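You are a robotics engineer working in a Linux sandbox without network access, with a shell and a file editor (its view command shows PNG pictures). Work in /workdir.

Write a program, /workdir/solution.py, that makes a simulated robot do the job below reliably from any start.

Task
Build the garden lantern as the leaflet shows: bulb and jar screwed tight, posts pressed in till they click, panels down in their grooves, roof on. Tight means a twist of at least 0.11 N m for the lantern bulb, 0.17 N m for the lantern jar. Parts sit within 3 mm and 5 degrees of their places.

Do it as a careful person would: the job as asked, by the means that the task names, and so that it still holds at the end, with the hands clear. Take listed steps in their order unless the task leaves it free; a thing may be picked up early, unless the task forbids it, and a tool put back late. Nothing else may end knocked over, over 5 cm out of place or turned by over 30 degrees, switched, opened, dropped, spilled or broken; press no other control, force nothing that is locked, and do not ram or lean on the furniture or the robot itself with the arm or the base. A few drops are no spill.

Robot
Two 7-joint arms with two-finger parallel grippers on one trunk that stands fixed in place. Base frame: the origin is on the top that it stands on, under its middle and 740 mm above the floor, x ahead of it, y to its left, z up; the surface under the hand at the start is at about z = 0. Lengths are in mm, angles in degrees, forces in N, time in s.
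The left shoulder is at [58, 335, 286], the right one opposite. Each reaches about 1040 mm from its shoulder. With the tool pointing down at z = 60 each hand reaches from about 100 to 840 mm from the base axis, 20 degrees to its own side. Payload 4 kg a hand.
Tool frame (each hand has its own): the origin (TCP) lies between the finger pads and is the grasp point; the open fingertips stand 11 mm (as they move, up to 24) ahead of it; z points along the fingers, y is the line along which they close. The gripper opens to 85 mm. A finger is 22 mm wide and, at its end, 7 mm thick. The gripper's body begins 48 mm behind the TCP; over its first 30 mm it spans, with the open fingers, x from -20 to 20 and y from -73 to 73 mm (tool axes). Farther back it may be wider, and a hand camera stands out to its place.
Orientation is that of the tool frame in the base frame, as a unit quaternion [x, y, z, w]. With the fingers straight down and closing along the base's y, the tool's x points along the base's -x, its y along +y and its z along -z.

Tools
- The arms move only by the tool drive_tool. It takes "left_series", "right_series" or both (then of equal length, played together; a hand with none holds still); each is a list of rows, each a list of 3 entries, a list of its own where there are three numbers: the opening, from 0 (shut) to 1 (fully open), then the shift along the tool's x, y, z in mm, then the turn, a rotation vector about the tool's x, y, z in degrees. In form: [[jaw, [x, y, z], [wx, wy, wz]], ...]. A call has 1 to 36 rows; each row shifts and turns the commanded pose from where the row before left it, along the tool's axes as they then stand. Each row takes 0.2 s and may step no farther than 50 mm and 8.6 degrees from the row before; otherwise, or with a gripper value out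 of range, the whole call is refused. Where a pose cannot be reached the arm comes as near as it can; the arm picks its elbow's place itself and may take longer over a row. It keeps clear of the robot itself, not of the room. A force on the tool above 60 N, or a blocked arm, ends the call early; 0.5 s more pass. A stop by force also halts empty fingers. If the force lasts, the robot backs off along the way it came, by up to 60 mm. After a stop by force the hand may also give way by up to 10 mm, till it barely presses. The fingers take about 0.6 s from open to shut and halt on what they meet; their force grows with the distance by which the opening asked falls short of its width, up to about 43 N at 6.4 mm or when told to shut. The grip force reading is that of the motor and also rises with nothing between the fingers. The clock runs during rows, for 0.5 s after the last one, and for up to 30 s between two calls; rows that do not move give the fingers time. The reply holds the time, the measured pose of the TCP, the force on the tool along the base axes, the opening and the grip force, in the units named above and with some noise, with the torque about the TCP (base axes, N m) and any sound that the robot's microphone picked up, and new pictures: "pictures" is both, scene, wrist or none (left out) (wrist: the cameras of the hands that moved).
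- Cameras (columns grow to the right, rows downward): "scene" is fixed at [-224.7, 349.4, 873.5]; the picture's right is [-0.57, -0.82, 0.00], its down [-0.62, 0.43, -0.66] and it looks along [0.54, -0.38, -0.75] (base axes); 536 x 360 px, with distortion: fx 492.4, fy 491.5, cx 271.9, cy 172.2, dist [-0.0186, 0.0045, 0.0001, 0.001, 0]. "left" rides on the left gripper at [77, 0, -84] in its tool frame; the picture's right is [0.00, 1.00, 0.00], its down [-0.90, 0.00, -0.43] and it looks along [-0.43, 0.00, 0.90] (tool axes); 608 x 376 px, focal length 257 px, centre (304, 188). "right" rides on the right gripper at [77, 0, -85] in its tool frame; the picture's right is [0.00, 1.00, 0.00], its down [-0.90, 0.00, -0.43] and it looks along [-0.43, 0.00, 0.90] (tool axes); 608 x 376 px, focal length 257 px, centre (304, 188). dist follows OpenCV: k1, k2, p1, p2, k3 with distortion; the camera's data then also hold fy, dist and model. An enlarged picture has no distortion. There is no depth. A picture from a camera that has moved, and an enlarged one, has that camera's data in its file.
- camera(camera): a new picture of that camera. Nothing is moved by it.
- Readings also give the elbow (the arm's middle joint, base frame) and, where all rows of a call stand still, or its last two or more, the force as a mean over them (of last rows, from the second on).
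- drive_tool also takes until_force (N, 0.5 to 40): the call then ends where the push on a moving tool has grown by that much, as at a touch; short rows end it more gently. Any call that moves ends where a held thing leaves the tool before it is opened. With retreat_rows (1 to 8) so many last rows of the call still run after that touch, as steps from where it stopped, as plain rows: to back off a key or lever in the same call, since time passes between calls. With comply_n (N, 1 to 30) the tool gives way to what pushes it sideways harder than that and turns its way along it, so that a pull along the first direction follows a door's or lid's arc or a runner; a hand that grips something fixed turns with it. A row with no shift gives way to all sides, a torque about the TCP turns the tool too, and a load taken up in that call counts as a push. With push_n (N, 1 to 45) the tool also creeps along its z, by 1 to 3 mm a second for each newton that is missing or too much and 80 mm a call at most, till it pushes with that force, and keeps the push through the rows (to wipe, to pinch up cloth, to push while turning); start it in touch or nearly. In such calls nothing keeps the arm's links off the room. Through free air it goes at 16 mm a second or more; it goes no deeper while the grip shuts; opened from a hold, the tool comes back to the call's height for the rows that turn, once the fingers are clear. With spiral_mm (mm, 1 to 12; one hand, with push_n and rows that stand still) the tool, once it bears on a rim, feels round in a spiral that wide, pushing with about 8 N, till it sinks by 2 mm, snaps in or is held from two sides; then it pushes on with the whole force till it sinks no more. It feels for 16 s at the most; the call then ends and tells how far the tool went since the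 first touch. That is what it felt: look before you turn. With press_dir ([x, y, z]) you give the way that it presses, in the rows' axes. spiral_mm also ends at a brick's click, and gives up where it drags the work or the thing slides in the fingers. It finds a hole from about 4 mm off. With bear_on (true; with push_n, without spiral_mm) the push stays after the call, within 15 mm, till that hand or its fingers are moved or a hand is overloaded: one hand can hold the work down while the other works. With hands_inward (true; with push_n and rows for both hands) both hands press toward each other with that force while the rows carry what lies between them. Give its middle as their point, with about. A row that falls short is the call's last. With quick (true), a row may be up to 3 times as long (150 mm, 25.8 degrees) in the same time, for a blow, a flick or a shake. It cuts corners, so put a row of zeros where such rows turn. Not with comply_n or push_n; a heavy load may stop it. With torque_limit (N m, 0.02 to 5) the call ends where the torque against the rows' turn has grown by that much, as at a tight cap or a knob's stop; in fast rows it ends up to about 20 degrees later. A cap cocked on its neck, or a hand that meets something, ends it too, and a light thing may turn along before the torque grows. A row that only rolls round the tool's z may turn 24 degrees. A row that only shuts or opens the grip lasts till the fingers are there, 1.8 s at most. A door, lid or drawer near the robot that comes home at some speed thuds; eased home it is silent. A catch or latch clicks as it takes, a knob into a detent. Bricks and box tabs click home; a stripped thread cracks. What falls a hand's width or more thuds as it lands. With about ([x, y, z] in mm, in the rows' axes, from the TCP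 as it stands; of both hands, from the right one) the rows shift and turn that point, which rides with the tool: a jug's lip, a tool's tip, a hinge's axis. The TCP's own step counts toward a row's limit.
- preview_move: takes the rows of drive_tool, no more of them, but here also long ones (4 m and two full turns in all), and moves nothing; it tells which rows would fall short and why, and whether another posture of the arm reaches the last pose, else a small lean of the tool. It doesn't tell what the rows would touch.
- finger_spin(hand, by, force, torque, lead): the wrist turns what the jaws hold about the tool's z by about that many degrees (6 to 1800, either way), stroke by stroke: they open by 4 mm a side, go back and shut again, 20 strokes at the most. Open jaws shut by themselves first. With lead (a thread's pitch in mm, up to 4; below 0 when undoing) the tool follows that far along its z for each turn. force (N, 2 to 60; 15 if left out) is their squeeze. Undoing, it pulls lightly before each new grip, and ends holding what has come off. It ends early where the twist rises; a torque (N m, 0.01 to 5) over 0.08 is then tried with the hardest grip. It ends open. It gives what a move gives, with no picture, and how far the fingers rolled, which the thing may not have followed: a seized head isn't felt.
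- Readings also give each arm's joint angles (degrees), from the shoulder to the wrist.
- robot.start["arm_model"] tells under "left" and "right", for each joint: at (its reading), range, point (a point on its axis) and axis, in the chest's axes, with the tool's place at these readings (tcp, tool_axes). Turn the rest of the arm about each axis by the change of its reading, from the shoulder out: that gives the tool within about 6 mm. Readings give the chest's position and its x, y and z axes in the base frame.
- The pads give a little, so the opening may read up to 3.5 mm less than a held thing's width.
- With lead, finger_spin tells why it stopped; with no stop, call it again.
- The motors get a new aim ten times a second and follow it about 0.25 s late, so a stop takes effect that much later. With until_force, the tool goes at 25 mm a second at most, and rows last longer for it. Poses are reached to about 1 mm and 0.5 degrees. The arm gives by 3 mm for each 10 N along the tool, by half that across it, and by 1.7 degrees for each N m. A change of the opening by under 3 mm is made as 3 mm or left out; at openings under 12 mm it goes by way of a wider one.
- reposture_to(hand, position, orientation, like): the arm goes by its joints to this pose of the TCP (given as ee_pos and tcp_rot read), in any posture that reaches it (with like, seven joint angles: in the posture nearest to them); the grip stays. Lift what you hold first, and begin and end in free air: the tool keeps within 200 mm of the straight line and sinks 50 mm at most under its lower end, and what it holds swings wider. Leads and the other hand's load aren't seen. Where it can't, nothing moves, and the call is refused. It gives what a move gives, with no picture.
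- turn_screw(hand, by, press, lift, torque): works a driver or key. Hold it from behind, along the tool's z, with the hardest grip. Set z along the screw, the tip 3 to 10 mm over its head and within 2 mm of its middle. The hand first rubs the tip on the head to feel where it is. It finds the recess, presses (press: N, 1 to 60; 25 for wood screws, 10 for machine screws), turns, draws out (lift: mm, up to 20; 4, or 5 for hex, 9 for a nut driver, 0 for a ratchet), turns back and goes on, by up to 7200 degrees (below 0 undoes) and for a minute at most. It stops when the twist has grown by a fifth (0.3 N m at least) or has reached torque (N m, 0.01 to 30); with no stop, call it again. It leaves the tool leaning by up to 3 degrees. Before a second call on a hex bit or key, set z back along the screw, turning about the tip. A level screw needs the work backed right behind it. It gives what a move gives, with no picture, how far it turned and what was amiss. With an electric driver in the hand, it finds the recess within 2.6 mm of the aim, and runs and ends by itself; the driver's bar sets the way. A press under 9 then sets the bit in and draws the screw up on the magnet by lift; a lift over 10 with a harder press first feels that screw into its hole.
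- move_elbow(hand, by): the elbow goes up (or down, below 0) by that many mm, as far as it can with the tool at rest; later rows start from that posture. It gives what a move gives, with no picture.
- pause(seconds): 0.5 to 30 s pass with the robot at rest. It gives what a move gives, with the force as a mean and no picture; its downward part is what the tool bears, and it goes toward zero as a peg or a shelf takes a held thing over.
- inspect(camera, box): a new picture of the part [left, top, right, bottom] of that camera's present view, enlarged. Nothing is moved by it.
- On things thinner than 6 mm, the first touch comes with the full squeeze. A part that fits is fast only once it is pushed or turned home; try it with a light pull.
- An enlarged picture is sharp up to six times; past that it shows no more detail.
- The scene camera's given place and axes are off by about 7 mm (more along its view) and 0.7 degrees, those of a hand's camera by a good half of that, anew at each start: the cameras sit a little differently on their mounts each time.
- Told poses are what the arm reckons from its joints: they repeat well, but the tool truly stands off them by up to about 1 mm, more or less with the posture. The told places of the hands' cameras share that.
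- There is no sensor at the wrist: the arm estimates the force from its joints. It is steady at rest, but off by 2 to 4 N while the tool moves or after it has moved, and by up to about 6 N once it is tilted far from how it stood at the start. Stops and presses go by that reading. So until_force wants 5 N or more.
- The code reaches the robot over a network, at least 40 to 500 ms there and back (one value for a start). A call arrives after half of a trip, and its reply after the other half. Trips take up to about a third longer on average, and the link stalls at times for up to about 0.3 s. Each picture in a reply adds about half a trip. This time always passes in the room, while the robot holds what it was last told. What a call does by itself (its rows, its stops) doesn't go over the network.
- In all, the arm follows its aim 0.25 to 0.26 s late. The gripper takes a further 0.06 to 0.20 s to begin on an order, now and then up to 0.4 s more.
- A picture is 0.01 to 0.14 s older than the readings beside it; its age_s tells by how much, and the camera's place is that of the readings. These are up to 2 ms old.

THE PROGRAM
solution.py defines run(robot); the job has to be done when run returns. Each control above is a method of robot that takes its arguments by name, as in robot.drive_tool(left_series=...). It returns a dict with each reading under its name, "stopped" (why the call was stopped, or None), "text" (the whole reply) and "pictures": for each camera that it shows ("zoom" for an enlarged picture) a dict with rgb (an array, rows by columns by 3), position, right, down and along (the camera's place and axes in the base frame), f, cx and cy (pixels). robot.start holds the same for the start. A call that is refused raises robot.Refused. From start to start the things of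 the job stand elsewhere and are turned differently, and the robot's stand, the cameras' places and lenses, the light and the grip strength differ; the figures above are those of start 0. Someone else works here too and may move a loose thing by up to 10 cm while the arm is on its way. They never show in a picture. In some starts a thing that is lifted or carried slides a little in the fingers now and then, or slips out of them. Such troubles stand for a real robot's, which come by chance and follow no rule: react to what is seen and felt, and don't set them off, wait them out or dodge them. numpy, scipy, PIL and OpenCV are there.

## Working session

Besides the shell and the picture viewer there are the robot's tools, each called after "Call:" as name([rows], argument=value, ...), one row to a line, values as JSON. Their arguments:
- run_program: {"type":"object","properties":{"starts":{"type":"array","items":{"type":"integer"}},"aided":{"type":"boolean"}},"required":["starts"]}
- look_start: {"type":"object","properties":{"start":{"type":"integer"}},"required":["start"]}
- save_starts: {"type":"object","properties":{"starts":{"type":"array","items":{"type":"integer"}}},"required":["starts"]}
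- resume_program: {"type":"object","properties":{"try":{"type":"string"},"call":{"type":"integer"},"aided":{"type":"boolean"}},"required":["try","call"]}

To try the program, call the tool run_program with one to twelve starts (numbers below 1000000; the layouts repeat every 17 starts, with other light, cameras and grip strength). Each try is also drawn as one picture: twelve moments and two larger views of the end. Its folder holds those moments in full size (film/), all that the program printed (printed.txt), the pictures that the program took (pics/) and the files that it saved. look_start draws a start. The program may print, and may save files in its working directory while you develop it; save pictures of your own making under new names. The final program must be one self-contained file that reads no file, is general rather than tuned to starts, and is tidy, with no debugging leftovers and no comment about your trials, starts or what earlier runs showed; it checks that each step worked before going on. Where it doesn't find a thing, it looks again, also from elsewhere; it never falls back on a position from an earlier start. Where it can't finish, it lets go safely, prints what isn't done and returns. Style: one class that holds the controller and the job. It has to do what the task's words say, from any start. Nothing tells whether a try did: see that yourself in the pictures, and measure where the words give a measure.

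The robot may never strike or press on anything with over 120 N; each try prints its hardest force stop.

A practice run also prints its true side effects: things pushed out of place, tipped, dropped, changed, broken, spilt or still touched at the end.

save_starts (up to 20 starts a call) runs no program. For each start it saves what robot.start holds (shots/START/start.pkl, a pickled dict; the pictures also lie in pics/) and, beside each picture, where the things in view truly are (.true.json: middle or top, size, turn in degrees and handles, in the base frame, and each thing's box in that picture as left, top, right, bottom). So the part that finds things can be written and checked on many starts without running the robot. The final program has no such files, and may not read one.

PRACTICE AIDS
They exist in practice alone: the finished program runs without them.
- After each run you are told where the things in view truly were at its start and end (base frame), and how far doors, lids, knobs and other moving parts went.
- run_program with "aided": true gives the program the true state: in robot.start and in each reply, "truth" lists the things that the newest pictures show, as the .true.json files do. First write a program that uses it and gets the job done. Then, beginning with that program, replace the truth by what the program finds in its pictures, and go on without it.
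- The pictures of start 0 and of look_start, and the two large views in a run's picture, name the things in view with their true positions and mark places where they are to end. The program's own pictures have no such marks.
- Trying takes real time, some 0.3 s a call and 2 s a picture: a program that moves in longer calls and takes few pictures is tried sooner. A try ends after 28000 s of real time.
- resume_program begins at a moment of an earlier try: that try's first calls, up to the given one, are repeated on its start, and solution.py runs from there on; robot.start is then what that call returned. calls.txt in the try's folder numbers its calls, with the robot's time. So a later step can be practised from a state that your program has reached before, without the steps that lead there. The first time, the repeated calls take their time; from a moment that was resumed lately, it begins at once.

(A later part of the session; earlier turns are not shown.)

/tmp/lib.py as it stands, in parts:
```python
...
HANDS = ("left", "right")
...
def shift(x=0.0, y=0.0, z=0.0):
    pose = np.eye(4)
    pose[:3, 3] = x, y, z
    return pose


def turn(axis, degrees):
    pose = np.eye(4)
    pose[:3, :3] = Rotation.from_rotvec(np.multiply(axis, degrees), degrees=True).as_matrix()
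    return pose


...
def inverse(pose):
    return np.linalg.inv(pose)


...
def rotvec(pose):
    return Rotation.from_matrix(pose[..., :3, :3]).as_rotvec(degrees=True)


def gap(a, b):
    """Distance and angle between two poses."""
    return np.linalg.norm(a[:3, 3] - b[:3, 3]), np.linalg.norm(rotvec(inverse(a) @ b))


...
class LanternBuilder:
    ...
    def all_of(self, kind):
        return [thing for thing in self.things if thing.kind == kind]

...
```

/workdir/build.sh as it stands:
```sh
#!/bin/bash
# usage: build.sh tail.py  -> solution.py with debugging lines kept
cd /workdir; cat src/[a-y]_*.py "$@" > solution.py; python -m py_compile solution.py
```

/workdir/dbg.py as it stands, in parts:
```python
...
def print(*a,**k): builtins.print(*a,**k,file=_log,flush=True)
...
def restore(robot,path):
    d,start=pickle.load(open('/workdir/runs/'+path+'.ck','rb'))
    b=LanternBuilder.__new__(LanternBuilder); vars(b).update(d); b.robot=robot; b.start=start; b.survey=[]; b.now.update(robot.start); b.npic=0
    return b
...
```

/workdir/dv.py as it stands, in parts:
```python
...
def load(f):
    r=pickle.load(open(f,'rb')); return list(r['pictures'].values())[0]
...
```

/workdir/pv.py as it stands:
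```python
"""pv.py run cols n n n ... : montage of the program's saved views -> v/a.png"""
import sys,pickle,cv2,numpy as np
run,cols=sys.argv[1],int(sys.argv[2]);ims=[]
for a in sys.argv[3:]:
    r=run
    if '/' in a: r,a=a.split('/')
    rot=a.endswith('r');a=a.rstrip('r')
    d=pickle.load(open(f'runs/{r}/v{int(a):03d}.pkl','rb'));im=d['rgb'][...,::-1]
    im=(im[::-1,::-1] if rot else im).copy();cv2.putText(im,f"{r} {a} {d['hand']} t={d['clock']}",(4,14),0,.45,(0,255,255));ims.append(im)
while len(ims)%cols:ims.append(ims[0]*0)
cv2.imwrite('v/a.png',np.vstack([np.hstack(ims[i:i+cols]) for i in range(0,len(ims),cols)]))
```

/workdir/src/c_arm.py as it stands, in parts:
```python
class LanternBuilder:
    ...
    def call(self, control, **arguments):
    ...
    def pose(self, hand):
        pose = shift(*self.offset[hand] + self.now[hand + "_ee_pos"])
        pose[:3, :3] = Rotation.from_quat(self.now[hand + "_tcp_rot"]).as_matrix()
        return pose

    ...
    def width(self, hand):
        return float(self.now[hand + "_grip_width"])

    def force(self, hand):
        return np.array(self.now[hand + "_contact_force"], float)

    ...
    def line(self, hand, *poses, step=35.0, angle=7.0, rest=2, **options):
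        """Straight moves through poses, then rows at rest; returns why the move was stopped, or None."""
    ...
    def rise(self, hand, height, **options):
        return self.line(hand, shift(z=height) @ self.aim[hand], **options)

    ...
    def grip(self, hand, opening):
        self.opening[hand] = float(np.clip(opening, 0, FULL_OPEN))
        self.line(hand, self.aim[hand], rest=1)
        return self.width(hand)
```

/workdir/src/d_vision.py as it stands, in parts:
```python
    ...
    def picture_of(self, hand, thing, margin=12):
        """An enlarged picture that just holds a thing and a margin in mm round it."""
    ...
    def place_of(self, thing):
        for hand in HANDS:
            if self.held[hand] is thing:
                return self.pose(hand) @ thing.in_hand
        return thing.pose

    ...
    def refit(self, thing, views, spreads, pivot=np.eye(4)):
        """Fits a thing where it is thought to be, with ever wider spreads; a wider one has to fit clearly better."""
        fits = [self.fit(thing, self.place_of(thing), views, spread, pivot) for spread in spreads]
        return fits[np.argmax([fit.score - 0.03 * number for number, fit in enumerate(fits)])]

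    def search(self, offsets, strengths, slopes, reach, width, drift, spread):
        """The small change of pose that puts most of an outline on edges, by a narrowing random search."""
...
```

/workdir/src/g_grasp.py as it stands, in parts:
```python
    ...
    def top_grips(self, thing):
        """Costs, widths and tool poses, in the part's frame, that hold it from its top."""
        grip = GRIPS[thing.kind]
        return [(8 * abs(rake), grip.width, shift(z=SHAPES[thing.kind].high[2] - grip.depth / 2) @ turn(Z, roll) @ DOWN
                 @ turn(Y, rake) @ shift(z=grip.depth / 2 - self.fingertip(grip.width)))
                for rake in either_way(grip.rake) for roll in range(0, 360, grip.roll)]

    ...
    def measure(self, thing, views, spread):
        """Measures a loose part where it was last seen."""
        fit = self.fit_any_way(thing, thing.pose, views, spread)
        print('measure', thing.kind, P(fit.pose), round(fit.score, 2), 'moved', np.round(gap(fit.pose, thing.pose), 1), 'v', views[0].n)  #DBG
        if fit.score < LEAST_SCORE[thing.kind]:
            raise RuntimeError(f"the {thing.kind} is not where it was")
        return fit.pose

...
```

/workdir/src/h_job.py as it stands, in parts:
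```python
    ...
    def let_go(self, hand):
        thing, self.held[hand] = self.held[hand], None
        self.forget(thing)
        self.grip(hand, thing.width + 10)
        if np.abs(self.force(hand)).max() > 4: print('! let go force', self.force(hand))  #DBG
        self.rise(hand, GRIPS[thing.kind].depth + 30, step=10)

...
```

Call:
run_program(starts=[27,28,30,65,32,33,34,36,38,40,43])

```text
start 27: the program ran to its end; ended at 1083 s after 534 calls; force stops 0; side effects: none; picture: runs/021_start27/film.png
truly, at the start (base frame, mm): lantern plinth middle [273.0, -12.0, 40.0], turned -104.0 degrees; pierced panel middle [235.0, 260.0, 65.0], turned -90.0 degrees; pierced panel middle [295.0, 259.0, 65.0], turned -90.0 degrees; pierced panel middle [355.0, 259.0, 65.0], turned -90.0 degrees; pierced panel middle [415.0, 259.0, 65.0], turned -90.0 degrees; lantern roof middle [371.0, -233.0, 45.0], turned -131.0 degrees; lantern bulb middle [205.0, 143.0, 25.0], turned 99.0 degrees; lantern jar middle [607.0, 213.0, 26.0], turned 174.0 degrees; grooved post middle [241.0, -219.0, 77.0], turned -90.0 degrees; grooved post middle [242.0, -273.0, 77.0], turned -90.0 degrees; grooved post middle [242.0, -327.0, 77.0], turned -90.0 degrees; grooved post middle [242.0, -381.0, 77.0], turned -90.0 degrees; lantern leaflet middle [604.0, -45.0, 133.0], turned -87.0 degrees; panel board middle [325.0, 214.0, 16.0], turned -90.0 degrees; post board middle [337.0, -300.0, 14.0], turned -90.0 degrees
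truly, at the end (base frame, mm): lantern plinth middle [273.0, -13.0, 40.0], turned -104.0 degrees; pierced panel middle [229.0, -2.0, 102.0], turned 76.0 degrees; pierced panel middle [262.0, -56.0, 102.0], turned 166.0 degrees; pierced panel middle [317.0, -23.0, 102.0], turned -104.0 degrees; pierced panel middle [283.0, 31.0, 102.0], turned 166.0 degrees; lantern roof middle [272.0, -13.0, 186.0], turned -104.0 degrees; lantern jar middle [273.0, -13.0, 97.0], turned 37.0 degrees; grooved post middle [306.0, -67.0, 95.0], turned -104.0 degrees; grooved post middle [218.0, -46.0, 95.0], turned -104.0 degrees; grooved post middle [240.0, 42.0, 95.0], turned -104.0 degrees; post board middle [337.0, -300.0, 14.0], turned -90.0 degrees; panel board middle [325.0, 214.0, 16.0], turned -90.0 degrees

start 28: the program ran to its end; ended at 1587 s after 812 calls; force stops 0; side effects: none; picture: runs/021_start28/film.png
truly, at the start (base frame, mm): lantern plinth middle [340.0, -50.0, 40.0], turned -37.0 degrees; pierced panel middle [229.0, 259.0, 65.0], turned -90.0 degrees; pierced panel middle [289.0, 259.0, 65.0], turned -90.0 degrees; pierced panel middle [349.0, 259.0, 65.0], turned -90.0 degrees; pierced panel middle [409.0, 259.0, 65.0], turned -90.0 degrees; lantern roof middle [347.0, -396.0, 45.0], turned -170.0 degrees; lantern bulb middle [228.0, 110.0, 24.0], turned 108.0 degrees; lantern jar middle [433.0, 37.0, 26.0], turned -85.0 degrees; grooved post middle [211.0, -226.0, 77.0], turned -97.0 degrees; grooved post middle [205.0, -279.0, 77.0], turned -97.0 degrees; grooved post middle [199.0, -333.0, 77.0], turned -97.0 degrees; grooved post middle [193.0, -387.0, 77.0], turned -97.0 degrees; lantern leaflet middle [606.0,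 -76.0, 133.0], turned -91.0 degrees; panel board middle [319.0, 214.0, 16.0], turned -90.0 degrees; post board middle [297.0, -317.0, 14.0], turned -97.0 degrees
truly, at the end (base frame, mm): lantern plinth middle [340.0, -50.0, 40.0], turned -37.0 degrees; pierced panel middle [304.0, -23.0, 102.0], turned -127.0 degrees; pierced panel middle [313.0, -86.0, 102.0], turned 143.0 degrees; pierced panel middle [376.0, -78.0, 102.0], turned -127.0 degrees; pierced panel middle [446.0, 67.0, 7.0], turned 158.0 degrees; lantern roof middle [347.0, -396.0, 45.0], turned -170.0 degrees; lantern jar middle [340.0, -50.0, 97.0], turned -138.0 degrees; grooved post middle [403.0, -41.0, 95.0], turned -127.0 degrees; grooved post middle [349.0, -113.0, 95.0], turned -127.0 degrees; grooved post middle [277.0, -59.0, 95.0], turned -126.0 degrees; grooved post middle [331.0, 13.0, 95.0], turned -127.0 degrees; post board middle [297.0, -317.0, 14.0], turned -97.0 degrees; panel board middle [319.0, 214.0, 16.0], turned -90.0 degrees

start 30: the program ran to its end; ended at 613 s after 302 calls; force stops 0; side effects: gl jar is still touched; picture: runs/021_start30/film.png
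truly, at the start (base frame, mm): lantern plinth middle [374.0, -49.0, 40.0], turned 22.0 degrees; pierced panel middle [236.0, 242.0, 65.0], turned -88.0 degrees; pierced panel middle [296.0, 245.0, 65.0], turned -88.0 degrees; pierced panel middle [355.0, 247.0, 65.0], turned -88.0 degrees; pierced panel middle [415.0, 249.0, 65.0], turned -88.0 degrees; lantern roof middle [342.0, -320.0, 45.0], turned 51.0 degrees; lantern bulb middle [429.0, 160.0, 25.0], turned -91.0 degrees; lantern jar middle [310.0, 152.0, 35.0], turned 54.0 degrees; grooved post middle [226.0, -240.0, 77.0], turned -100.0 degrees; grooved post middle [217.0, -293.0, 77.0], turned -100.0 degrees; grooved post middle [208.0, -346.0, 77.0], turned -100.0 degrees; grooved post middle [199.0, -400.0, 77.0], turned -100.0 degrees; lantern leaflet middle [605.0, 3.0, 133.0], turned -92.0 degrees; panel board middle [327.0, 201.0, 16.0], turned -88.0 degrees; post board middle [306.0, -336.0, 14.0], turned -100.0 degrees
truly, at the end (base frame, mm): lantern plinth middle [374.0, -49.0, 40.0], turned 22.0 degrees; pierced panel middle [236.0, 242.0, 65.0], turned -88.0 degrees; pierced panel middle [296.0, 245.0, 65.0], turned -88.0 degrees; pierced panel middle [355.0, 247.0, 65.0], turned -88.0 degrees; pierced panel middle [415.0, 249.0, 65.0], turned -88.0 degrees; lantern roof middle [342.0, -320.0, 45.0], turned 51.0 degrees; lantern bulb middle [374.0, -49.0, 91.0], turned -29.0 degrees; lantern jar middle [380.0, 380.0, 397.0], turned 154.0 degrees; grooved post middle [226.0, -240.0, 77.0], turned -100.0 degrees; grooved post middle [217.0, -293.0, 77.0], turned -100.0 degrees; grooved post middle [208.0, -346.0, 77.0], turned -100.0 degrees; grooved post middle [199.0, -400.0, 77.0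], turned -100.0 degrees; post board middle [306.0, -336.0, 14.0], turned -100.0 degrees; panel board middle [327.0, 201.0, 16.0], turned -88.0 degrees

start 65: the program ran to its end; ended at 370 s after 184 calls; force stops 0; side effects: none; picture: runs/021_start65/film.png
truly, at the start (base frame, mm): lantern plinth middle [315.0, -82.0, 40.0], turned -93.0 degrees; pierced panel middle [177.0, 190.0, 65.0], turned -85.0 degrees; pierced panel middle [236.0, 195.0, 65.0], turned -85.0 degrees; pierced panel middle [296.0, 201.0, 65.0], turned -85.0 degrees; pierced panel middle [356.0, 206.0, 65.0], turned -85.0 degrees; lantern roof middle [340.0, -264.0, 45.0], turned -85.0 degrees; lantern bulb middle [394.0, 67.0, 24.0], turned 146.0 degrees; lantern jar middle [201.0, 41.0, 35.0], turned 75.0 degrees; grooved post middle [185.0, -254.0, 77.0], turned -96.0 degrees; grooved post middle [179.0, -308.0, 77.0], turned -96.0 degrees; grooved post middle [173.0, -361.0, 77.0], turned -96.0 degrees; grooved post middle [167.0, -415.0, 77.0], turned -96.0 degrees; lantern leaflet middle [563.0, -57.0, 133.0], turned -90.0 degrees; panel board middle [270.0, 153.0, 16.0], turned -85.0 degrees; post board middle [270.0, -345.0, 14.0], turned -96.0 degrees
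truly, at the end (base frame, mm): lantern plinth middle [315.0, -82.0, 40.0], turned -93.0 degrees; pierced panel middle [177.0, 190.0, 65.0], turned -85.0 degrees; pierced panel middle [236.0, 195.0, 65.0], turned -85.0 degrees; pierced panel middle [296.0, 201.0, 65.0], turned -85.0 degrees; pierced panel middle [356.0, 206.0, 65.0], turned -85.0 degrees; lantern roof middle [340.0, -264.0, 45.0], turned -85.0 degrees; lantern bulb middle [394.0, 67.0, 24.0], turned 146.0 degrees; lantern jar middle [201.0, 41.0, 35.0], turned 75.0 degrees; grooved post middle [185.0, -254.0, 77.0], turned -96.0 degrees; grooved post middle [179.0, -308.0, 77.0], turned -96.0 degrees; grooved post middle [173.0, -361.0, 77.0], turned -96.0 degrees; grooved post middle [167.0, -415.0, 77.0], turned -96.0 degrees; post board middle [270.0, -345.0, 14.0], turned -96.0 degrees

start 32: the program ran to its end; ended at 840 s after 388 calls; force stops 0; side effects: none; picture: runs/021_start32/film.png
truly, at the start (base frame, mm): lantern plinth middle [299.0, 4.0, 40.0], turned -166.0 degrees; pierced panel middle [195.0, 283.0, 65.0], turned -90.0 degrees; pierced panel middle [255.0, 282.0, 65.0], turned -90.0 degrees; pierced panel middle [315.0, 282.0, 65.0], turned -90.0 degrees; pierced panel middle [375.0, 282.0, 65.0], turned -90.0 degrees; lantern roof middle [330.0, -196.0, 45.0], turned 142.0 degrees; lantern bulb middle [78.0, 99.0, 16.0], turned 48.0 degrees; lantern jar middle [304.0, 101.0, 27.0], turned -14.0 degrees; grooved post middle [197.0, -151.0, 77.0], turned -94.0 degrees; grooved post middle [194.0, -204.0, 77.0], turned -94.0 degrees; grooved post middle [190.0, -258.0, 77.0], turned -94.0 degrees; grooved post middle [186.0, -312.0, 77.0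], turned -94.0 degrees; lantern leaflet middle [563.0, 67.0, 133.0], turned -89.0 degrees; panel board middle [284.0, 237.0, 16.0], turned -90.0 degrees; post board middle [286.0, -238.0, 14.0], turned -94.0 degrees
truly, at the end (base frame, mm): lantern plinth middle [299.0, 4.0, 40.0], turned -166.0 degrees; pierced panel middle [315.0, 282.0, 65.0], turned -90.0 degrees; pierced panel middle [375.0, 282.0, 65.0], turned -90.0 degrees; lantern roof middle [330.0, -196.0, 45.0], turned 142.0 degrees; lantern bulb middle [299.0, 4.0, 91.0], turned 137.0 degrees; lantern jar middle [304.0, 101.0, 27.0], turned -15.0 degrees; grooved post middle [197.0, -151.0, 77.0], turned -94.0 degrees; grooved post middle [194.0, -204.0, 77.0], turned -94.0 degrees; grooved post middle [190.0, -258.0, 77.0], turned -94.0 degrees; grooved post middle [186.0, -312.0, 77.0], turned -94.0 degrees; panel board middle [284.0, 237.0, 16.0], turned -90.0 degrees; post board middle [286.0, -238.0, 14.0], turned -94.0 degrees

start 33: the program ran to its end; ended at 1143 s after 545 calls; force stops 0; side effects: none; picture: runs/021_start33/film.png
truly, at the start (base frame, mm): lantern plinth middle [288.0, -102.0, 40.0], turned -90.0 degrees; pierced panel middle [251.0, 181.0, 65.0], turned -98.0 degrees; pierced panel middle [311.0, 172.0, 65.0], turned -98.0 degrees; pierced panel middle [370.0, 163.0, 65.0], turned -98.0 degrees; pierced panel middle [429.0, 155.0, 65.0], turned -98.0 degrees; lantern roof middle [377.0, -346.0, 45.0], turned 0.0 degrees; lantern bulb middle [550.0, 239.0, 16.0], turned -165.0 degrees; lantern jar middle [421.0, 6.0, 35.0], turned 84.0 degrees; grooved post middle [233.0, -327.0, 77.0], turned -98.0 degrees; grooved post middle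 [226.0, -381.0, 77.0], turned -98.0 degrees; grooved post middle [218.0, -434.0, 77.0], turned -98.0 degrees; grooved post middle [211.0, -488.0, 77.0], turned -98.0 degrees; lantern leaflet middle [607.0, -136.0, 133.0], turned -92.0 degrees; panel board middle [334.0, 123.0, 16.0], turned -98.0 degrees; post board middle [316.0, -420.0, 14.0], turned -98.0 degrees
truly, at the end (base frame, mm): lantern plinth middle [288.0, -102.0, 40.0], turned -90.0 degrees; pierced panel middle [288.0, -57.0, 102.0], turned 180.0 degrees; pierced panel middle [243.0, -102.0, 102.0], turned -90.0 degrees; pierced panel middle [288.0, -147.0, 102.0], turned 180.0 degrees; pierced panel middle [333.0, -103.0, 102.0], turned -91.0 degrees; lantern roof middle [288.0, -102.0, 186.0], turned -1.0 degrees; lantern bulb middle [288.0, -102.0, 91.0], turned -9.0 degrees; lantern jar middle [288.0, -102.0, 97.0], turned 165.0 degrees; grooved post middle [243.0, -147.0, 95.0], turned -90.0 degrees; grooved post middle [243.0, -57.0, 95.0], turned -90.0 degrees; post board middle [316.0, -420.0, 14.0], turned -98.0 degrees

start 34: the program ran to its end; ended at 1053 s after 537 calls; force stops 0; side effects: none; picture: runs/021_start34/film.png
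truly, at the start (base frame, mm): lantern plinth middle [330.0, -36.0, 40.0], turned 95.0 degrees; pierced panel middle [241.0, 244.0, 65.0], turned -95.0 degrees; pierced panel middle [301.0, 239.0, 65.0], turned -95.0 degrees; pierced panel middle [361.0, 234.0, 65.0], turned -95.0 degrees; pierced panel middle [420.0, 229.0, 65.0], turned -95.0 degrees; lantern roof middle [423.0, -386.0, 44.0], turned -106.0 degrees; lantern bulb middle [191.0, 93.0, 25.0], turned -166.0 degrees; lantern jar middle [336.0, 131.0, 35.0], turned 51.0 degrees; grooved post middle [218.0, -244.0, 77.0], turned -88.0 degrees; grooved post middle [220.0, -298.0, 77.0], turned -88.0 degrees; grooved post middle [222.0, -352.0, 77.0], turned -88.0 degrees; grooved post middle [224.0, -406.0, 77.0], turned -88.0 degrees; lantern leaflet middle [601.0, -68.0, 133.0], turned -91.0 degrees; panel board middle [327.0, 192.0, 16.0], turned -95.0 degrees; post board middle [316.0, -322.0, 14.0], turned -88.0 degrees
truly, at the end (base frame, mm): lantern plinth middle [330.0, -37.0, 40.0], turned 95.0 degrees; pierced panel middle [286.0, -40.0, 102.0], turned 95.0 degrees; pierced panel middle [334.0, -82.0, 102.0], turned -175.0 degrees; pierced panel middle [374.0, -32.0, 102.0], turned -85.0 degrees; lantern roof middle [330.0, -36.0, 186.0], turned -85.0 degrees; lantern jar middle [330.0, -37.0, 97.0], turned 22.0 degrees; grooved post middle [379.0, -77.0, 95.0], turned -85.0 degrees; grooved post middle [289.0, -85.0, 95.0], turned -84.0 degrees; grooved post middle [281.0, 4.0, 95.0], turned -85.0 degrees; post board middle [316.0, -321.0, 14.0], turned -88.0 degrees

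start 36: the program ran to its end; ended at 1443 s after 577 calls; force stops 0; side effects: none; picture: runs/021_start36/film.png
truly, at the start (base frame, mm): lantern plinth middle [233.0, -8.0, 40.0], turned -141.0 degrees; pierced panel middle [182.0, 261.0, 65.0], turned -92.0 degrees; pierced panel middle [242.0, 259.0, 65.0], turned -92.0 degrees; pierced panel middle [302.0, 257.0, 65.0], turned -92.0 degrees; pierced panel middle [362.0, 255.0, 65.0], turned -92.0 degrees; lantern roof middle [325.0, -190.0, 45.0], turned 85.0 degrees; lantern bulb middle [167.0, 147.0, 24.0], turned -25.0 degrees; lantern jar middle [323.0, 127.0, 35.0], turned -64.0 degrees; grooved post middle [195.0, -209.0, 77.0], turned -90.0 degrees; grooved post middle [195.0, -263.0, 77.0], turned -90.0 degrees; grooved post middle [195.0, -317.0, 77.0], turned -90.0 degrees; grooved post middle [195.0, -371.0, 77.0], turned -90.0 degrees; lantern leaflet middle [560.0, -29.0, 133.0], turned -91.0 degrees; panel board middle [270.0, 213.0, 16.0], turned -92.0 degrees; post board middle [290.0, -290.0, 14.0], turned -90.0 degrees
truly, at the end (base frame, mm): lantern plinth middle [236.0, -8.0, 40.0], turned -143.0 degrees; pierced panel middle [272.0, 19.0, 102.0], turned 127.0 degrees; lantern roof middle [236.0, -9.0, 186.0], turned -143.0 degrees; lantern jar middle [236.0, -8.0, 97.0], turned 4.0 degrees; grooved post middle [299.0, -17.0, 95.0], turned -143.0 degrees; grooved post middle [173.0, 1.0, 95.0], turned -143.0 degrees; post board middle [290.0, -290.0, 14.0], turned -90.0 degrees; panel board middle [270.0, 213.0, 16.0], turned -92.0 degrees

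start 38: the program ran to its end; ended at 1264 s after 611 calls; force stops 0; side effects: none; picture: runs/021_start38/film.png
truly, at the start (base frame, mm): lantern plinth middle [298.0, 92.0, 40.0], turned -120.0 degrees; pierced panel middle [227.0, 373.0, 65.0], turned -82.0 degrees; pierced panel middle [287.0, 381.0, 65.0], turned -82.0 degrees; pierced panel middle [346.0, 389.0, 65.0], turned -82.0 degrees; pierced panel middle [406.0, 397.0, 65.0], turned -82.0 degrees; lantern roof middle [375.0, -140.0, 45.0], turned 48.0 degrees; lantern bulb middle [474.0, 226.0, 15.0], turned -38.0 degrees; lantern jar middle [371.0, 276.0, 57.0], turned -82.0 degrees; grooved post middle [239.0, -126.0, 77.0], turned -94.0 degrees; grooved post middle [236.0, -180.0, 77.0], turned -94.0 degrees; grooved post middle [232.0, -234.0, 77.0], turned -94.0 degrees; grooved post middle [229.0, -288.0, 77.0], turned -94.0 degrees; lantern leaflet middle [608.0, 51.0, 133.0], turned -88.0 degrees; panel board middle [323.0, 340.0, 16.0], turned -82.0 degrees; post board middle [329.0, -213.0, 14.0], turned -94.0 degrees
truly, at the end (base frame, mm): lantern plinth middle [298.0, 92.0, 40.0], turned -121.0 degrees; pierced panel middle [260.0, 115.0, 102.0], turned -121.0 degrees; pierced panel middle [275.0, 54.0, 102.0], turned 149.0 degrees; pierced panel middle [337.0, 69.0, 102.0], turned -121.0 degrees; pierced panel middle [321.0, 131.0, 102.0], turned 149.0 degrees; lantern roof middle [298.0, 92.0, 186.0], turned 60.0 degrees; lantern bulb middle [298.0, 92.0, 91.0], turned -132.0 degrees; lantern jar middle [298.0, 92.0, 97.0], turned 112.0 degrees; grooved post middle [360.0, 108.0, 95.0], turned -31.0 degrees; grooved post middle [236.0, 76.0,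 95.0], turned -121.0 degrees; grooved post middle [282.0, 154.0, 95.0], turned 150.0 degrees; panel board middle [323.0, 340.0, 16.0], turned -83.0 degrees; post board middle [329.0, -213.0, 14.0], turned -93.0 degrees

start 40: the program ran to its end; ended at 1147 s after 557 calls; force stops 0; side effects: none; picture: runs/021_start40/film.png
truly, at the start (base frame, mm): lantern plinth middle [292.0, 51.0, 40.0], turned -46.0 degrees; pierced panel middle [248.0, 375.0, 65.0], turned -88.0 degrees; pierced panel middle [308.0, 378.0, 65.0], turned -88.0 degrees; pierced panel middle [368.0, 380.0, 65.0], turned -88.0 degrees; pierced panel middle [428.0, 383.0, 65.0], turned -88.0 degrees; lantern roof middle [357.0, -303.0, 44.0], turned 68.0 degrees; lantern bulb middle [284.0, 289.0, 25.0], turned -118.0 degrees; lantern jar middle [409.0, 258.0, 35.0], turned -161.0 degrees; grooved post middle [208.0, -113.0, 77.0], turned -86.0 degrees; grooved post middle [212.0, -167.0, 77.0], turned -86.0 degrees; grooved post middle [215.0, -221.0, 77.0], turned -86.0 degrees; grooved post middle [219.0, -275.0, 77.0], turned -86.0 degrees; lantern leaflet middle [603.0, 29.0, 133.0], turned -91.0 degrees; panel board middle [340.0, 334.0, 16.0], turned -88.0 degrees; post board middle [308.0, -188.0, 14.0], turned -86.0 degrees
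truly, at the end (base frame, mm): lantern plinth middle [292.0, 52.0, 40.0], turned -46.0 degrees; pierced panel middle [261.0, 84.0, 102.0], turned -136.0 degrees; pierced panel middle [260.0, 20.0, 102.0], turned 134.0 degrees; pierced panel middle [323.0, 19.0, 102.0], turned -136.0 degrees; pierced panel middle [325.0, 82.0, 102.0], turned 134.0 degrees; lantern roof middle [291.0, 51.0, 186.0], turned 134.0 degrees; lantern jar middle [292.0, 52.0, 97.0], turned 17.0 degrees; grooved post middle [356.0, 50.0, 95.0], turned -137.0 degrees; grooved post middle [291.0, -12.0, 95.0], turned -137.0 degrees; grooved post middle [229.0, 53.0, 95.0], turned -136.0 degrees; grooved post middle [294.0, 115.0, 95.0], turned -137.0 degrees; panel board middle [339.0, 334.0, 16.0], turned -88.0 degrees; post board middle [308.0, -188.0, 14.0], turned -86.0 degrees

start 43: the program ran to its end; ended at 2015 s after 975 calls; force stops 0; side effects: none; picture: runs/021_start43/film.png
truly, at the start (base frame, mm): lantern plinth middle [301.0, 24.0, 40.0], turned -13.0 degrees; pierced panel middle [200.0, 355.0, 65.0], turned -90.0 degrees; pierced panel middle [260.0, 355.0, 65.0], turned -90.0 degrees; pierced panel middle [320.0, 355.0, 65.0], turned -90.0 degrees; pierced panel middle [380.0, 355.0, 65.0], turned -90.0 degrees; lantern roof middle [300.0, -254.0, 45.0], turned -13.0 degrees; lantern bulb middle [215.0, 275.0, 24.0], turned 100.0 degrees; lantern jar middle [213.0, 129.0, 26.0], turned -96.0 degrees; grooved post middle [175.0, -141.0, 77.0], turned -87.0 degrees; grooved post middle [178.0, -195.0, 77.0], turned -87.0 degrees; grooved post middle [181.0, -249.0, 77.0], turned -87.0 degrees; grooved post middle [184.0, -303.0, 77.0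], turned -87.0 degrees; lantern leaflet middle [557.0, -55.0, 133.0], turned -87.0 degrees; post board middle [275.0, -217.0, 14.0], turned -87.0 degrees; panel board middle [290.0, 310.0, 16.0], turned -90.0 degrees
truly, at the end (base frame, mm): lantern plinth middle [301.0, 24.0, 40.0], turned -13.0 degrees; pierced panel middle [200.0, 355.0, 65.0], turned -90.0 degrees; pierced panel middle [257.0, 34.0, 102.0], turned -103.0 degrees; pierced panel middle [292.0, -20.0, 102.0], turned 167.0 degrees; pierced panel middle [345.0, 13.0, 102.0], turned -103.0 degrees; lantern roof middle [300.0, -254.0, 45.0], turned -13.0 degrees; lantern jar middle [301.0, 24.0, 97.0], turned -168.0 degrees; grooved post middle [355.0, 58.0, 95.0], turned -103.0 degrees; grooved post middle [335.0, -30.0, 95.0], turned -103.0 degrees; grooved post middle [247.0, -10.0, 95.0], turned -103.0 degrees; grooved post middle [268.0, 78.0, 95.0], turned -103.0 degrees; panel board middle [290.0, 310.0, 16.0], turned -90.0 degrees; post board middle [275.0, -217.0, 14.0], turned -87.0 degrees
```

```bash
cd /workdir && cat > sm.py <<'E'
"""sm.py RUNPREFIX : condensed view of the logs"""
import sys,glob,re
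for f in sorted(glob.glob(f'runs/{sys.argv[1]}*/log.txt'),key=lambda f:int(f.split('start')[1].split('/')[0])):
    L=open(f).read().split('\n'); T='\n'.join(L); n=int(f.split('start')[1].split('/')[0])
    def mn(p): 
        v=[float(x) for x in re.findall(p,T,re.M)]; return '%.2f'%min(v) if v else '-'
    pr=[float(x) for x in re.findall(r'^pressed \w+ (\S+)',T,re.M)]
    sl=[(k[:2],round(max(abs(float(x)) for x in v.split()))) for k,v in re.findall(r'^held (\w+) change \[(.*?)\]',T,re.M)]
    print('==',n,'L%d'%(n%17),L[-2][:28],'| cal',*re.findall(r'^calib.*\] (\S+)',T,re.M),'pl',mn(r'^locate plinth.* (\S+) v'),'me',mn(r'^measure.* (\S+) moved'),'he',mn(r'^held.*\[(\S+),'),'spir',T.count('first touch'),'press',pr[:2],min(pr[2:]or[0]),max(pr[2:]or[0]),'slides',*[k+str(d) for k,d in sl if d>3])
    seen=set()
    for i,l in enumerate(L):
        if l.startswith('At ') and l[3]!=' ':
            w='>'.join(re.findall(r"'(\w+)'",L[i+1])[1:]);key=l.split(':')[1]+w
            if key not in seen: print('    ',L[i-1][:110]);print('  ',l[:120],w,'x%d'%sum(l.split(':')[1] in m for m in L))
            seen.add(key)
        elif re.search('heard: (?!snap)',l) or ('!' in l and not re.search('snap|twist at|torque grew|sank and|let go',l)): print('  ',re.sub(r' p \[.*\| ',' ',l)[:200])
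E
python sm.py 021; grep -h 'let go' runs/021*/log.txt | tr '\n' ' ' | sed 's/! let go force//g' | cut -c1-600
```

```text
== 27 L10 The lantern is built. | cal 0.107 0.118 pl 0.78 me 0.54 he 0.60 spir 0 press [-0.3, -0.3] -0.6 0.3 slides pa4 pa22
== 28 L11 Not done: panel, roof. | cal 0.165 0.158 pl 0.68 me 0.45 he 0.61 spir 0 press [-0.4, -0.5] -9.4 0.3 slides pa6 pa38
     !drive_tool t 953.5 stopped in row 12 (left hand): the held thing left the tool; cp is now the measured one
       !drive_tool t 953.5 p [337.2   7.5 271. ] F [ 0.9 -1.  -1.1] T [0.32, 0.18, 0.02] w 0.0 j7 110.8 | stopped i
   At 954 s: the panel has left the left hand. insert>hover>line>call x1
     measure panel [229.4 255.2  65.2] z[ 0.3  0.3 57.3] x90.4 0.52 moved [3.5 0.8] v 143
   At 1075 s: the panel is not where it was. fetch>pick>measure x6
== 30 L13 Not done: jar, post, post, p | cal 0.151 0.193 pl 0.82 me 0.50 he 0.54 spir 0 press [-0.3, -0.3] -0.4 -0.4 slides
     held jar change [ 2.1 -0.2  1.3] [ 0.  -0.1 -0.1] [0.71, 0] v 36
   At 388 s: the right hand did not get the jar. fetch>hand_over x7
     At  ['add_part', 'fetch', 'hand_over']
   At 606 s: the left hand finds no way to where it should go. reach_down>travel_to_best>travel_to_best x1
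== 32 L15 Not done: jar, post, post, p | cal 0.16 0.117 pl 0.80 me 0.68 he 0.63 spir 0 press [-0.1, -0.2] -0.6 -0.6 slides
     measure jar [304.2 100.6  27.1] z[55.6 12.8  5.1] x-167.1 0.74 moved [2.1 4.6] v 33
   At 363 s: the left hand finds no way to where it should go. fetch>pick>travel_to_best x5
     measure jar [304.5 101.9  25.9] z[55.9 12.3  2.7] x-167.3 0.74 moved [2.8 2.1] v 59
   At 532 s: the right hand finds no way to where it should go. fetch>pick>travel_to_best x2
== 33 L16 The lantern is built. | cal 0.34 0.138 pl 0.73 me 0.58 he 0.46 spir 0 press [-0.9, -0.4] -0.5 1.9 slides
== 34 L0 The lantern is built. | cal 0.12 0.131 pl 0.70 me 0.64 he 0.61 spir 0 press [-0.1, -0.2] -0.6 0.5 slides
== 36 L2 The lantern is built. | cal 0.148 0.131 pl 0.74 me 0.66 he 0.57 spir 0 press [-0.2, -0.1] -0.6 0.5 slides
== 38 L4 The lantern is built. | cal 0.177 0.122 pl 0.66 me 0.62 he 0.57 spir 0 press [-0.6, -0.3] -0.4 0.5 slides
     measure jar [372.5 275.7  58. ] z[-0.5  0.7 57.3] x-0.0 0.73 moved [6.7 0.7] v 35
   At 368 s: the jar has moved. fetch>pick x1
== 40 L6 The lantern is built. | cal 0.244 0.122 pl 0.66 me 0.52 he 0.59 spir 1 press [-0.2, -0.4] -0.6 0.5 slides po5
== 43 L9 Not done: panel, roof. | cal 0.156 0.139 pl 0.65 me 0.62 he 0.53 spir 1 press [-0.2, -0.4] -0.6 0.2 slides po4 po4
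     measure panel [199.1 354.9  66. ] z[ 0.2  0.1 57.3] x90.0 0.93 moved [3.2 0.5] v 90
   At 838 s: the right hand finds no way to where it should go. fetch>pick>travel_to_best>travel_to_best x8
     measure panel [199.4 355.1  65.3] z[ 0.1 -0.1 57.3] x90.4 0.96 moved [2.2 0.3] v 188
   At 1631 s: the left hand finds no way to where it should go. fetch>pick>travel_to_best>travel_to_best x2
== 65 L14 Not done: bulb, jar, post, p | cal pl - me - he - spir 0 press [] 0 0 slides
     cal scores right [0.93, 0.93, 0.35, 0.33]
   At 76 s: the plinth is not seen clearly. calibrate_on_plinth x4
```

```bash
cd /workdir && for r in 27 28; do grep -A2 '^pick.*width [23]\.' runs/021_start$r/log.txt | grep -v '^locate\|--' | sed 's/\[ *[-0-9. ]\{30,\}\]//' | paste - - | cut -c1-200;  grep '^held [bjr]\|^held post' runs/021_start$r/log.txt | cut -c6-50 | tr '\n' ' '; echo; done; grep -A24 'At 954' runs/021_start28/log.txt | cut -c1-150; grep -h '^pick.*width [23]\.' runs/021*/log.txt | awk '{print $2,$4}' | sort | uniq -c | tr '\n' ' '
```

```text
pick left cost 192 short 0.6 width 2.9  753.4	held panel change [-0.6  0.1 -4.4] [ 0.   0.3 -0.3] [0.84, 0] v 94
pick left cost 0 short 0.5 width 2.9  825.8	held panel change [-0.   0.1 -0.9] [ 0.  -0.3 -0. ] [0.86, 0] v 105
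pick left cost 0 short 0.3 width 2.9  896.2	held panel change [ -1.3  -0.2 -22.2] [-0.3 -0.3 -0.3] [0.9, 0] v 116
pick left cost 0 short 0.3 width 2.9  965.6	held panel change [-0.8  0.1  0.3] [-0.  -0.  -0.1] [0.88, 0] v 127
bulb change [-0.6  0.1  0.5] [-0.  -1.7 -0.1] bulb change [0.3 0.1 1.7] [ 0.  -0.3 -0. ] [0 jar change [-1.6  0.1 -0.3] [-0.  -0.8 -0. ]  jar change [-0.5  0.1  0.4] [ 0.  -0.3  0. ]  post change [0.3 0.1 2.1] [0.1 0.1 0.3] [0.84 post change [0.5 0.1 1. ] [0.1 0.3 0.2] [0.9, post change [ 0.6  0.1 -0.5] [0.1 0.3 0.1] [0 post change [1.  0.1 1.1] [ 0.1 -0.1  0.2] [0 roof change [-0.1 -0.2  0.2] [-0.   0.1 -0.4] 
pick left cost 192 short 0.6 width 2.9  730.0	held panel change [-0.6 -0.3  0.2] [ 0.  -0.1  0.6] [0.87, 0] v 94
pick left cost 0 short 0.5 width 2.9  800.7	held panel change [-0.2 -0.2 -6.3] [0.  0.  0.5] [0.89, 0] v 105
pick left cost 0 short 0.5 width 2.9  871.1	held panel change [ 0.2 -0.3  0.8] [ 0.1 -0.3  0.1] [0.93, 0] v 116
pick left cost 0 short 0.4 width 2.9  940.5	held panel change [38.4 -0.1  5.2] [-0.1 19.8  0.1] [0.61, 0] v 127
bulb change [-0.2 -0.2 -0. ] [-0.1 -0.2 -0. ] bulb change [ 0.1  0.1 -0.1] [ 0.  -0.6 -0. ] jar change [ 0.9 -0.2  2. ] [-0.  -2.1  0.1]  jar change [ 0.7  0.2 -1.1] [0.1 0.3 0. ] [0. post change [ 0.1  0.2 -0.8] [ 0.1 -3.2 -0.3] post change [-1.3  0.2 -0.9] [ 0.  -0.4 -0.2] post change [-1.8  0.3 -0.3] [ 0.2 -1.5 -0.2] post change [-1.   0.3  0.4] [0.1 0.6 0.1] [0 
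At 954 s: the panel has left the left hand.
At  ['add_part', 'insert', 'hover', 'line', 'call']
find plinth [('[339.8 -50.6  -1.3] z[ 0.2  0.  57.3] x53.3', (0.56, 0.74), 9), ('[339.8 -50.7  -1.3] z[ 0.3  0.  57.3] x53.3', (0.56, 0.73), 10)]
   plinth [339.8 -50.6  -1.3] z[ 0.2  0.  57.3] x53.3 (0.56, 0.74)
   leaflet [607.3 -76.2   5.4] z[ 0.3  0.1 57.3] x-1.7 (0.82, 0.77)
   roof [ 347.1 -396.3   45.7] z[ 0.3  0.8 57.3] x10.3 (0.52, 0.91)
   board [318.  213.9  -0.4] z[ 0.  -0.3 57.3] x0.3 (0.77, 0.64)
   board [ 296.7 -317.5   -0.9] z[ 0.   0.3 57.3] x173.5 (0.5, 0.77)
   racks [318.  213.9  -0.4] z[ 0.  -0.3 57.3] x0.3 
   panel [230.6 258.5  65.8] z[ 0.1 -0.4 57.3] x90.1 (1, 0.52)
   stands [ 296.7 -317.5   -0.9] z[ 0.   0.3 57.3] x-6.5 
locate plinth [340.4 -52.   -0.9] z[ 0.2  0.1 57.3] x53.6 0.85 v 141
pressed it -9.4 [-0.6 -0.4  4.1] clicks 0 1049.1
locate plinth [340.  -49.9  -0.1] z[ 0.  -0.  57.3] x53.2 0.9 v 142
measure panel [229.4 255.2  65.2] z[ 0.3  0.3 57.3] x90.4 0.52 moved [3.5 0.8] v 143
At 1075 s: the panel is not where it was.
At  ['add_part', 'fetch', 'pick', 'measure']
find plinth [('[340.  -50.5  -1.5] z[ 0.2 -0.  57.3] x53.4', (0.55, 0.73), 9)]
   plinth [340.  -50.5  -1.5] z[ 0.2 -0.  57.3] x53.4 (0.55, 0.73)
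   leaflet [607.3 -76.6   5. ] z[ 0.1  0.3 57.3] x-1.6 (0.8, 0.79)
   roof [ 347.  -396.5   45.5] z[ 0.2  0.6 57.3] x10.4 (0.52, 0.91)
   board [318.1 214.9   0. ] z[-0.   0.2 57.3] x0.4 (0.78, 0.66)
   board [ 296.5 -317.4   -1.1] z[ 0.1  0.3 57.3] x173.5 (0.5, 0.77)
   racks [318.1 214.9   0. ] z[-0.   0.2 57.3] x0.4 
   panel [230.9 258.9  65.3] z[-0.1  0.2 57.3] x90.1 (1, 0.52)
     23 left 0       5 left 192       1 left 96       1 right 0       1 right 96 
```

```bash
cd /workdir && python pv.py 021_start28 2 127 128 021_start27/116 021_start27/117; grep ' 9[45][0-9]\.' runs/021_start28/calls.txt | tr '\n' ';'
```

```text
471 940.5 s drive_tool;472 944.2 s drive_tool;473 944.3 s inspect;474 948.2 s drive_tool;475 950.3 s drive_tool;476 950.4 s inspect;477 950.5 s inspect;478 950.6 s inspect;479 950.7 s inspect;480 953.5 s drive_tool;481 954.7 s drive_tool;482 955.8 s drive_tool;483 958.5 s drive_tool;
```

View /workdir/v/a.png

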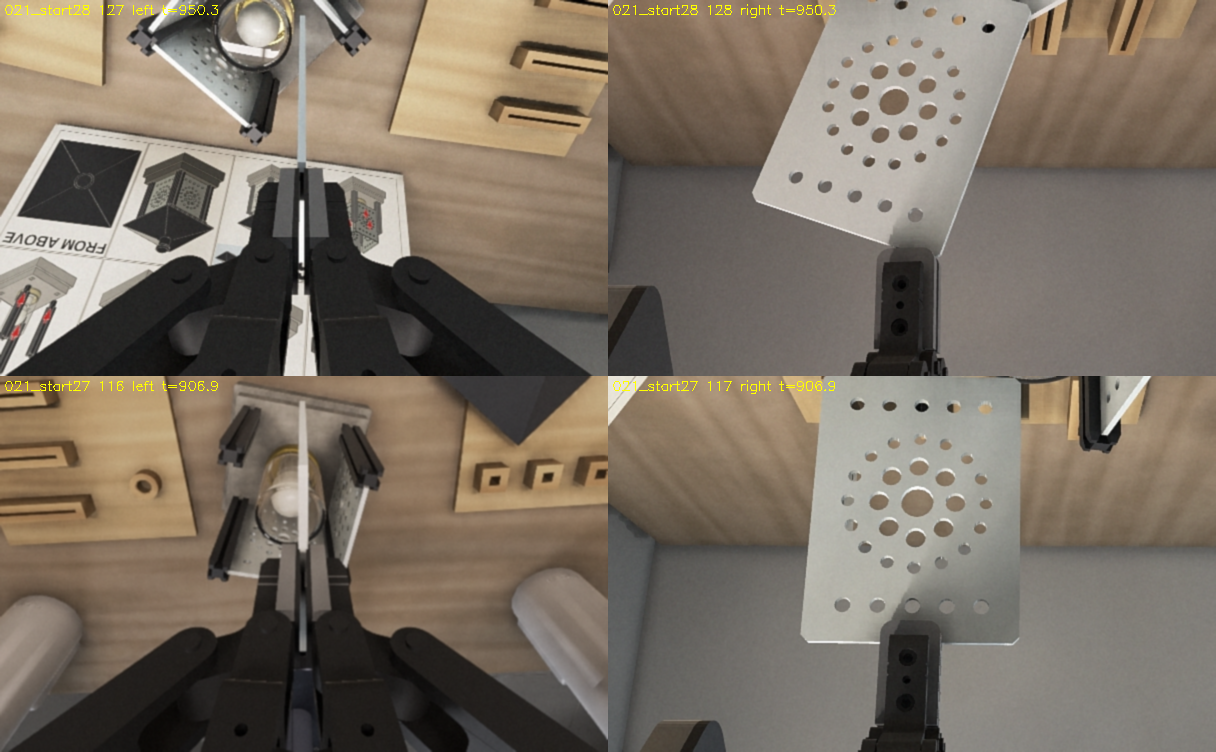

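```bash
cd /workdir && cat > e7.py <<'E'
def run(robot):
    b=restore(robot,'021_start28/step9');h='left'
    for x in HANDS: b.aim[x]=b.pose(x)
    t=min(b.all_of('panel'),key=lambda t:gap(t.pose,b.pose(h))[0]);t.width=2.9
    t.in_hand=inverse(b.top_grips(t)[0][2]);b.held[h]=t;b.opening[h]=0
    def look(tag):
        v=b.picture_of(h,t,margin=25);f=b.refit(t,[v],[[p,.2,p,.15,p,.5] for p in (1,4,10)]);d=inverse(b.place_of(t))@f.pose
        print(tag,b.now['clock'],'F',b.force(h),b.now[h+'_torque'],'w',b.width(h),b.now[h+'_finger_force'],d[:3,3].round(1),rotvec(d).round(1),round(f.score,2),'v',v.n)
    look('gripped')
    for k in range(3): b.rise(h,10,step=10);look('up')
    b.rise(h,110,step=10);look('lifted')
    for k in range(3): b.call('pause',seconds=5);look('pause')
    for k in range(3):
        b.line(h,shift(y=-100*(-1)**k,z=20)@b.aim[h]);look('move')
        b.line(h,b.aim[h]@turn(Z,45*(-1)**k));look('turn')
E
./build.sh dbg.py e7.py
```

```text
(no output)
```

Call:
resume_program(try="021_start28", call=471)

```text
start 28: the program ran to its end; ended at 977 s after 27 calls; force stops 0; side effects: gl panel3 is still touched; picture: runs/022_start28/film.png
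truly, at the start (base frame, mm): lantern plinth middle [340.0, -50.0, 40.0], turned -37.0 degrees; pierced panel middle [229.0, 259.0, 65.0], turned -90.0 degrees; pierced panel middle [289.0, 259.0, 65.0], turned -90.0 degrees; pierced panel middle [349.0, 259.0, 65.0], turned -90.0 degrees; pierced panel middle [409.0, 259.0, 65.0], turned -90.0 degrees; lantern roof middle [347.0, -396.0, 45.0], turned -170.0 degrees; lantern bulb middle [228.0, 110.0, 24.0], turned 108.0 degrees; lantern jar middle [433.0, 37.0, 26.0], turned -85.0 degrees; grooved post middle [211.0, -226.0, 77.0], turned -97.0 degrees; grooved post middle [205.0, -279.0, 77.0], turned -97.0 degrees; grooved post middle [199.0, -333.0, 77.0], turned -97.0 degrees; grooved post middle [193.0, -387.0, 77.0], turned -97.0 degrees; lantern leaflet middle [606.0, -76.0, 133.0], turned -91.0 degrees; panel board middle [319.0, 214.0, 16.0], turned -90.0 degrees; post board middle [297.0, -317.0, 14.0], turned -97.0 degrees
truly, at the end (base frame, mm): lantern plinth middle [340.0, -50.0, 40.0], turned -37.0 degrees; pierced panel middle [304.0, -23.0, 102.0], turned -127.0 degrees; pierced panel middle [313.0, -86.0, 102.0], turned 143.0 degrees; pierced panel middle [376.0, -78.0, 102.0], turned -127.0 degrees; pierced panel middle [403.0, 153.0, 244.0], turned -135.0 degrees; lantern roof middle [347.0, -396.0, 45.0], turned -170.0 degrees; lantern jar middle [340.0, -50.0, 97.0], turned -138.0 degrees; grooved post middle [403.0, -41.0, 95.0], turned -127.0 degrees; grooved post middle [349.0, -113.0, 95.0], turned -127.0 degrees; grooved post middle [277.0, -59.0, 95.0], turned -126.0 degrees; grooved post middle [331.0, 13.0, 95.0], turned -127.0 degrees; panel board middle [319.0, 214.0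, 16.0], turned -90.0 degrees; post board middle [297.0, -317.0, 14.0], turned -97.0 degrees; lantern leaflet middle [606.0, -76.0, 133.0], turned -91.0 degrees
```

```bash
cd /workdir && cat $(ls -d runs/* | tail -1)/log.txt
```

```text
gripped 940.5 F [ 0.8  1.7 -0.2] [-0.08, 0.05, -0.06] w 2.9 32.5 [-0.3 -0.2  0.4] [ 0.1 -0.1  0.5] 0.92 v 1
up 941.8 F [ 1.8  1.6 -3.9] [-0.05, 0.36, -0.1] w 2.9 32.3 [-0.4 -0.2  0.4] [ 0.1 -0.1  0.5] 0.93 v 2
up 943.1 F [ 0.8  1.8 -2.4] [0.01, 0.1, 0.01] w 2.9 32.6 [-0.6 -0.2  0.3] [0.1 0.  0.5] 0.94 v 3
up 944.3 F [ 0.   2.2 -1.1] [-0.12, 0.08, -0.04] w 3.1 32.8 [-8.7  0.  -2.8] [0.1 1.  0.5] 0.65 v 4
lifted 947.6 F [ 1.7  0.9 -3.9] [0.09, 0.44, -0.05] w 2.9 32.6 [-5.7 -0.  -3. ] [ 0.1 -3.7  0.7] 0.66 v 5
pause 953.3 F [ 1.7  1.  -3.9] [0.08, 0.45, -0.06] w 2.9 32.8 [-0.3 -0.1 27.5] [ 0.2 15.   0.7] 0.72 v 6
pause 959.0 F [ 1.6  1.  -3.9] [0.07, 0.46, -0.07] w 2.9 33.3 [-6.6 -0.  -2.9] [ 0.2 -0.6  0.6] 0.65 v 7
pause 964.7 F [ 1.6  0.9 -3.9] [0.08, 0.44, -0.07] w 2.9 32.6 [-6.4 -0.2 24.1] [ 0.  21.4  0.9] 0.7 v 8
move 966.3 F [ 0.9  3.1 -0.8] [-0.38, 0.31, -0.1] w 2.9 32.7 [-14.    0.   -1.8] [-0.3  9.7  1.2] 0.73 v 9
turn 968.8 F [ 0.7 -0.1 -2.2] [0.1, 0.16, -0.13] w 2.9 32.7 [-12.8  -0.2  -0.4] [-0.1  6.9  0.9] 0.67 v 10
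move 970.5 F [ 0.  -0.7 -1.8] [0.15, 0.09, -0.07] w 2.9 32.6 [-10.1  -0.1  -4.5] [-0.  -1.6  0.9] 0.69 v 11
turn 973.0 F [ 2.1 -0.1 -1.4] [0.17, 0.43, -0.02] w 2.9 32.7 [-16.8  -0.1 -10.6] [0.2 0.4 0.8] 0.72 v 12
move 974.6 F [2.4 1.2 0.1] [0.02, 0.47, -0.12] w 2.9 32.9 [-6.7 -0.  -3.8] [ 0.2 -1.   0.6] 0.66 v 13
turn 977.1 F [ 1.2  1.1 -1. ] [-0.11, 0.3, -0.06] w 2.9 32.8 [-9.8 -0.3 20.7] [-0.2 24.1  0.7] 0.75 v 14
```

```bash
cd /workdir && cat > pc.py <<'E'
"""pc.py run x0 x1 n n n : centre strips of views side by side"""
import sys,pickle,cv2,numpy as np
ims=[]
for a in sys.argv[4:]:
    im=pickle.load(open(f'runs/{sys.argv[1]}/v{int(a):03d}.pkl','rb'))['rgb'][:,int(sys.argv[2]):int(sys.argv[3]),::-1].copy();cv2.putText(im,a,(4,14),0,.45,(0,255,255));ims.append(im)
cv2.imwrite('v/a.png',np.hstack(ims))
E
python pc.py 022_start28 240 370 1 3 4 5 6 8 9 10 14
```

```text
(no output)
```

View /workdir/v/a.png

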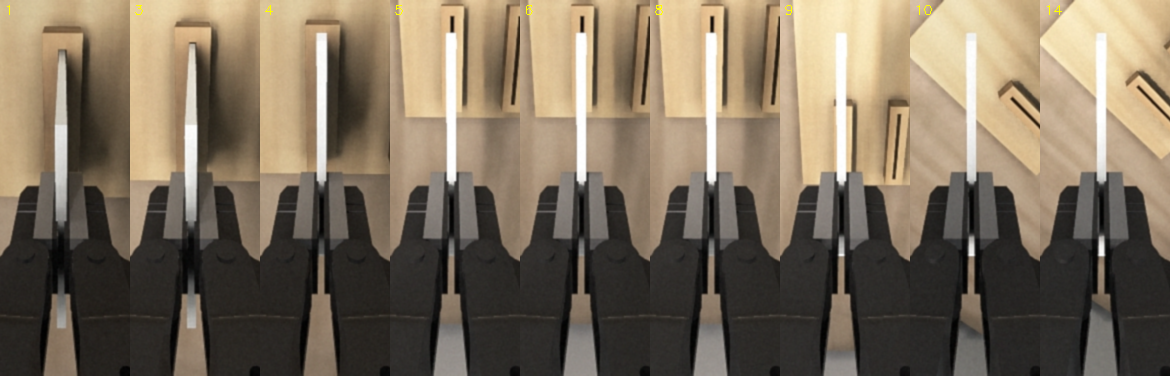

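```bash
cd /workdir && cat > e7.py <<'E'
def run(robot):
    b=restore(robot,'021_start28/step9');h='left'
    for x in HANDS: b.aim[x]=b.pose(x)
    t=min(b.all_of('panel'),key=lambda t:gap(t.pose,b.pose(h))[0]);t.width=2.9
    b.grip(h,16);b.rise(h,-14,step=5);b.grip(h,0)
    t.in_hand=shift(z=-14)@inverse(b.top_grips(t)[0][2]);b.held[h]=t;b.opening[h]=0
    def look(tag):
        v=b.picture_of(h,t,margin=25);f=b.refit(t,[v],[[p,.2,p,.15,p,.5] for p in (1,4,10)]);d=inverse(b.place_of(t))@f.pose
        print(tag,b.now['clock'],'F',b.force(h),'w',b.width(h),b.now[h+'_finger_force'],d[:3,3].round(1),rotvec(d).round(1),round(f.score,2),'v',v.n)
    look('gripped')
    for k in range(6): b.rise(h,6,step=3);look('up')
    b.rise(h,110,step=10);look('lifted')
    for k in range(2):
        b.line(h,shift(y=-100*(-1)**k,z=20)@b.aim[h]);look('move')
E
./build.sh dbg.py e7.py
```

```text
(no output)
```

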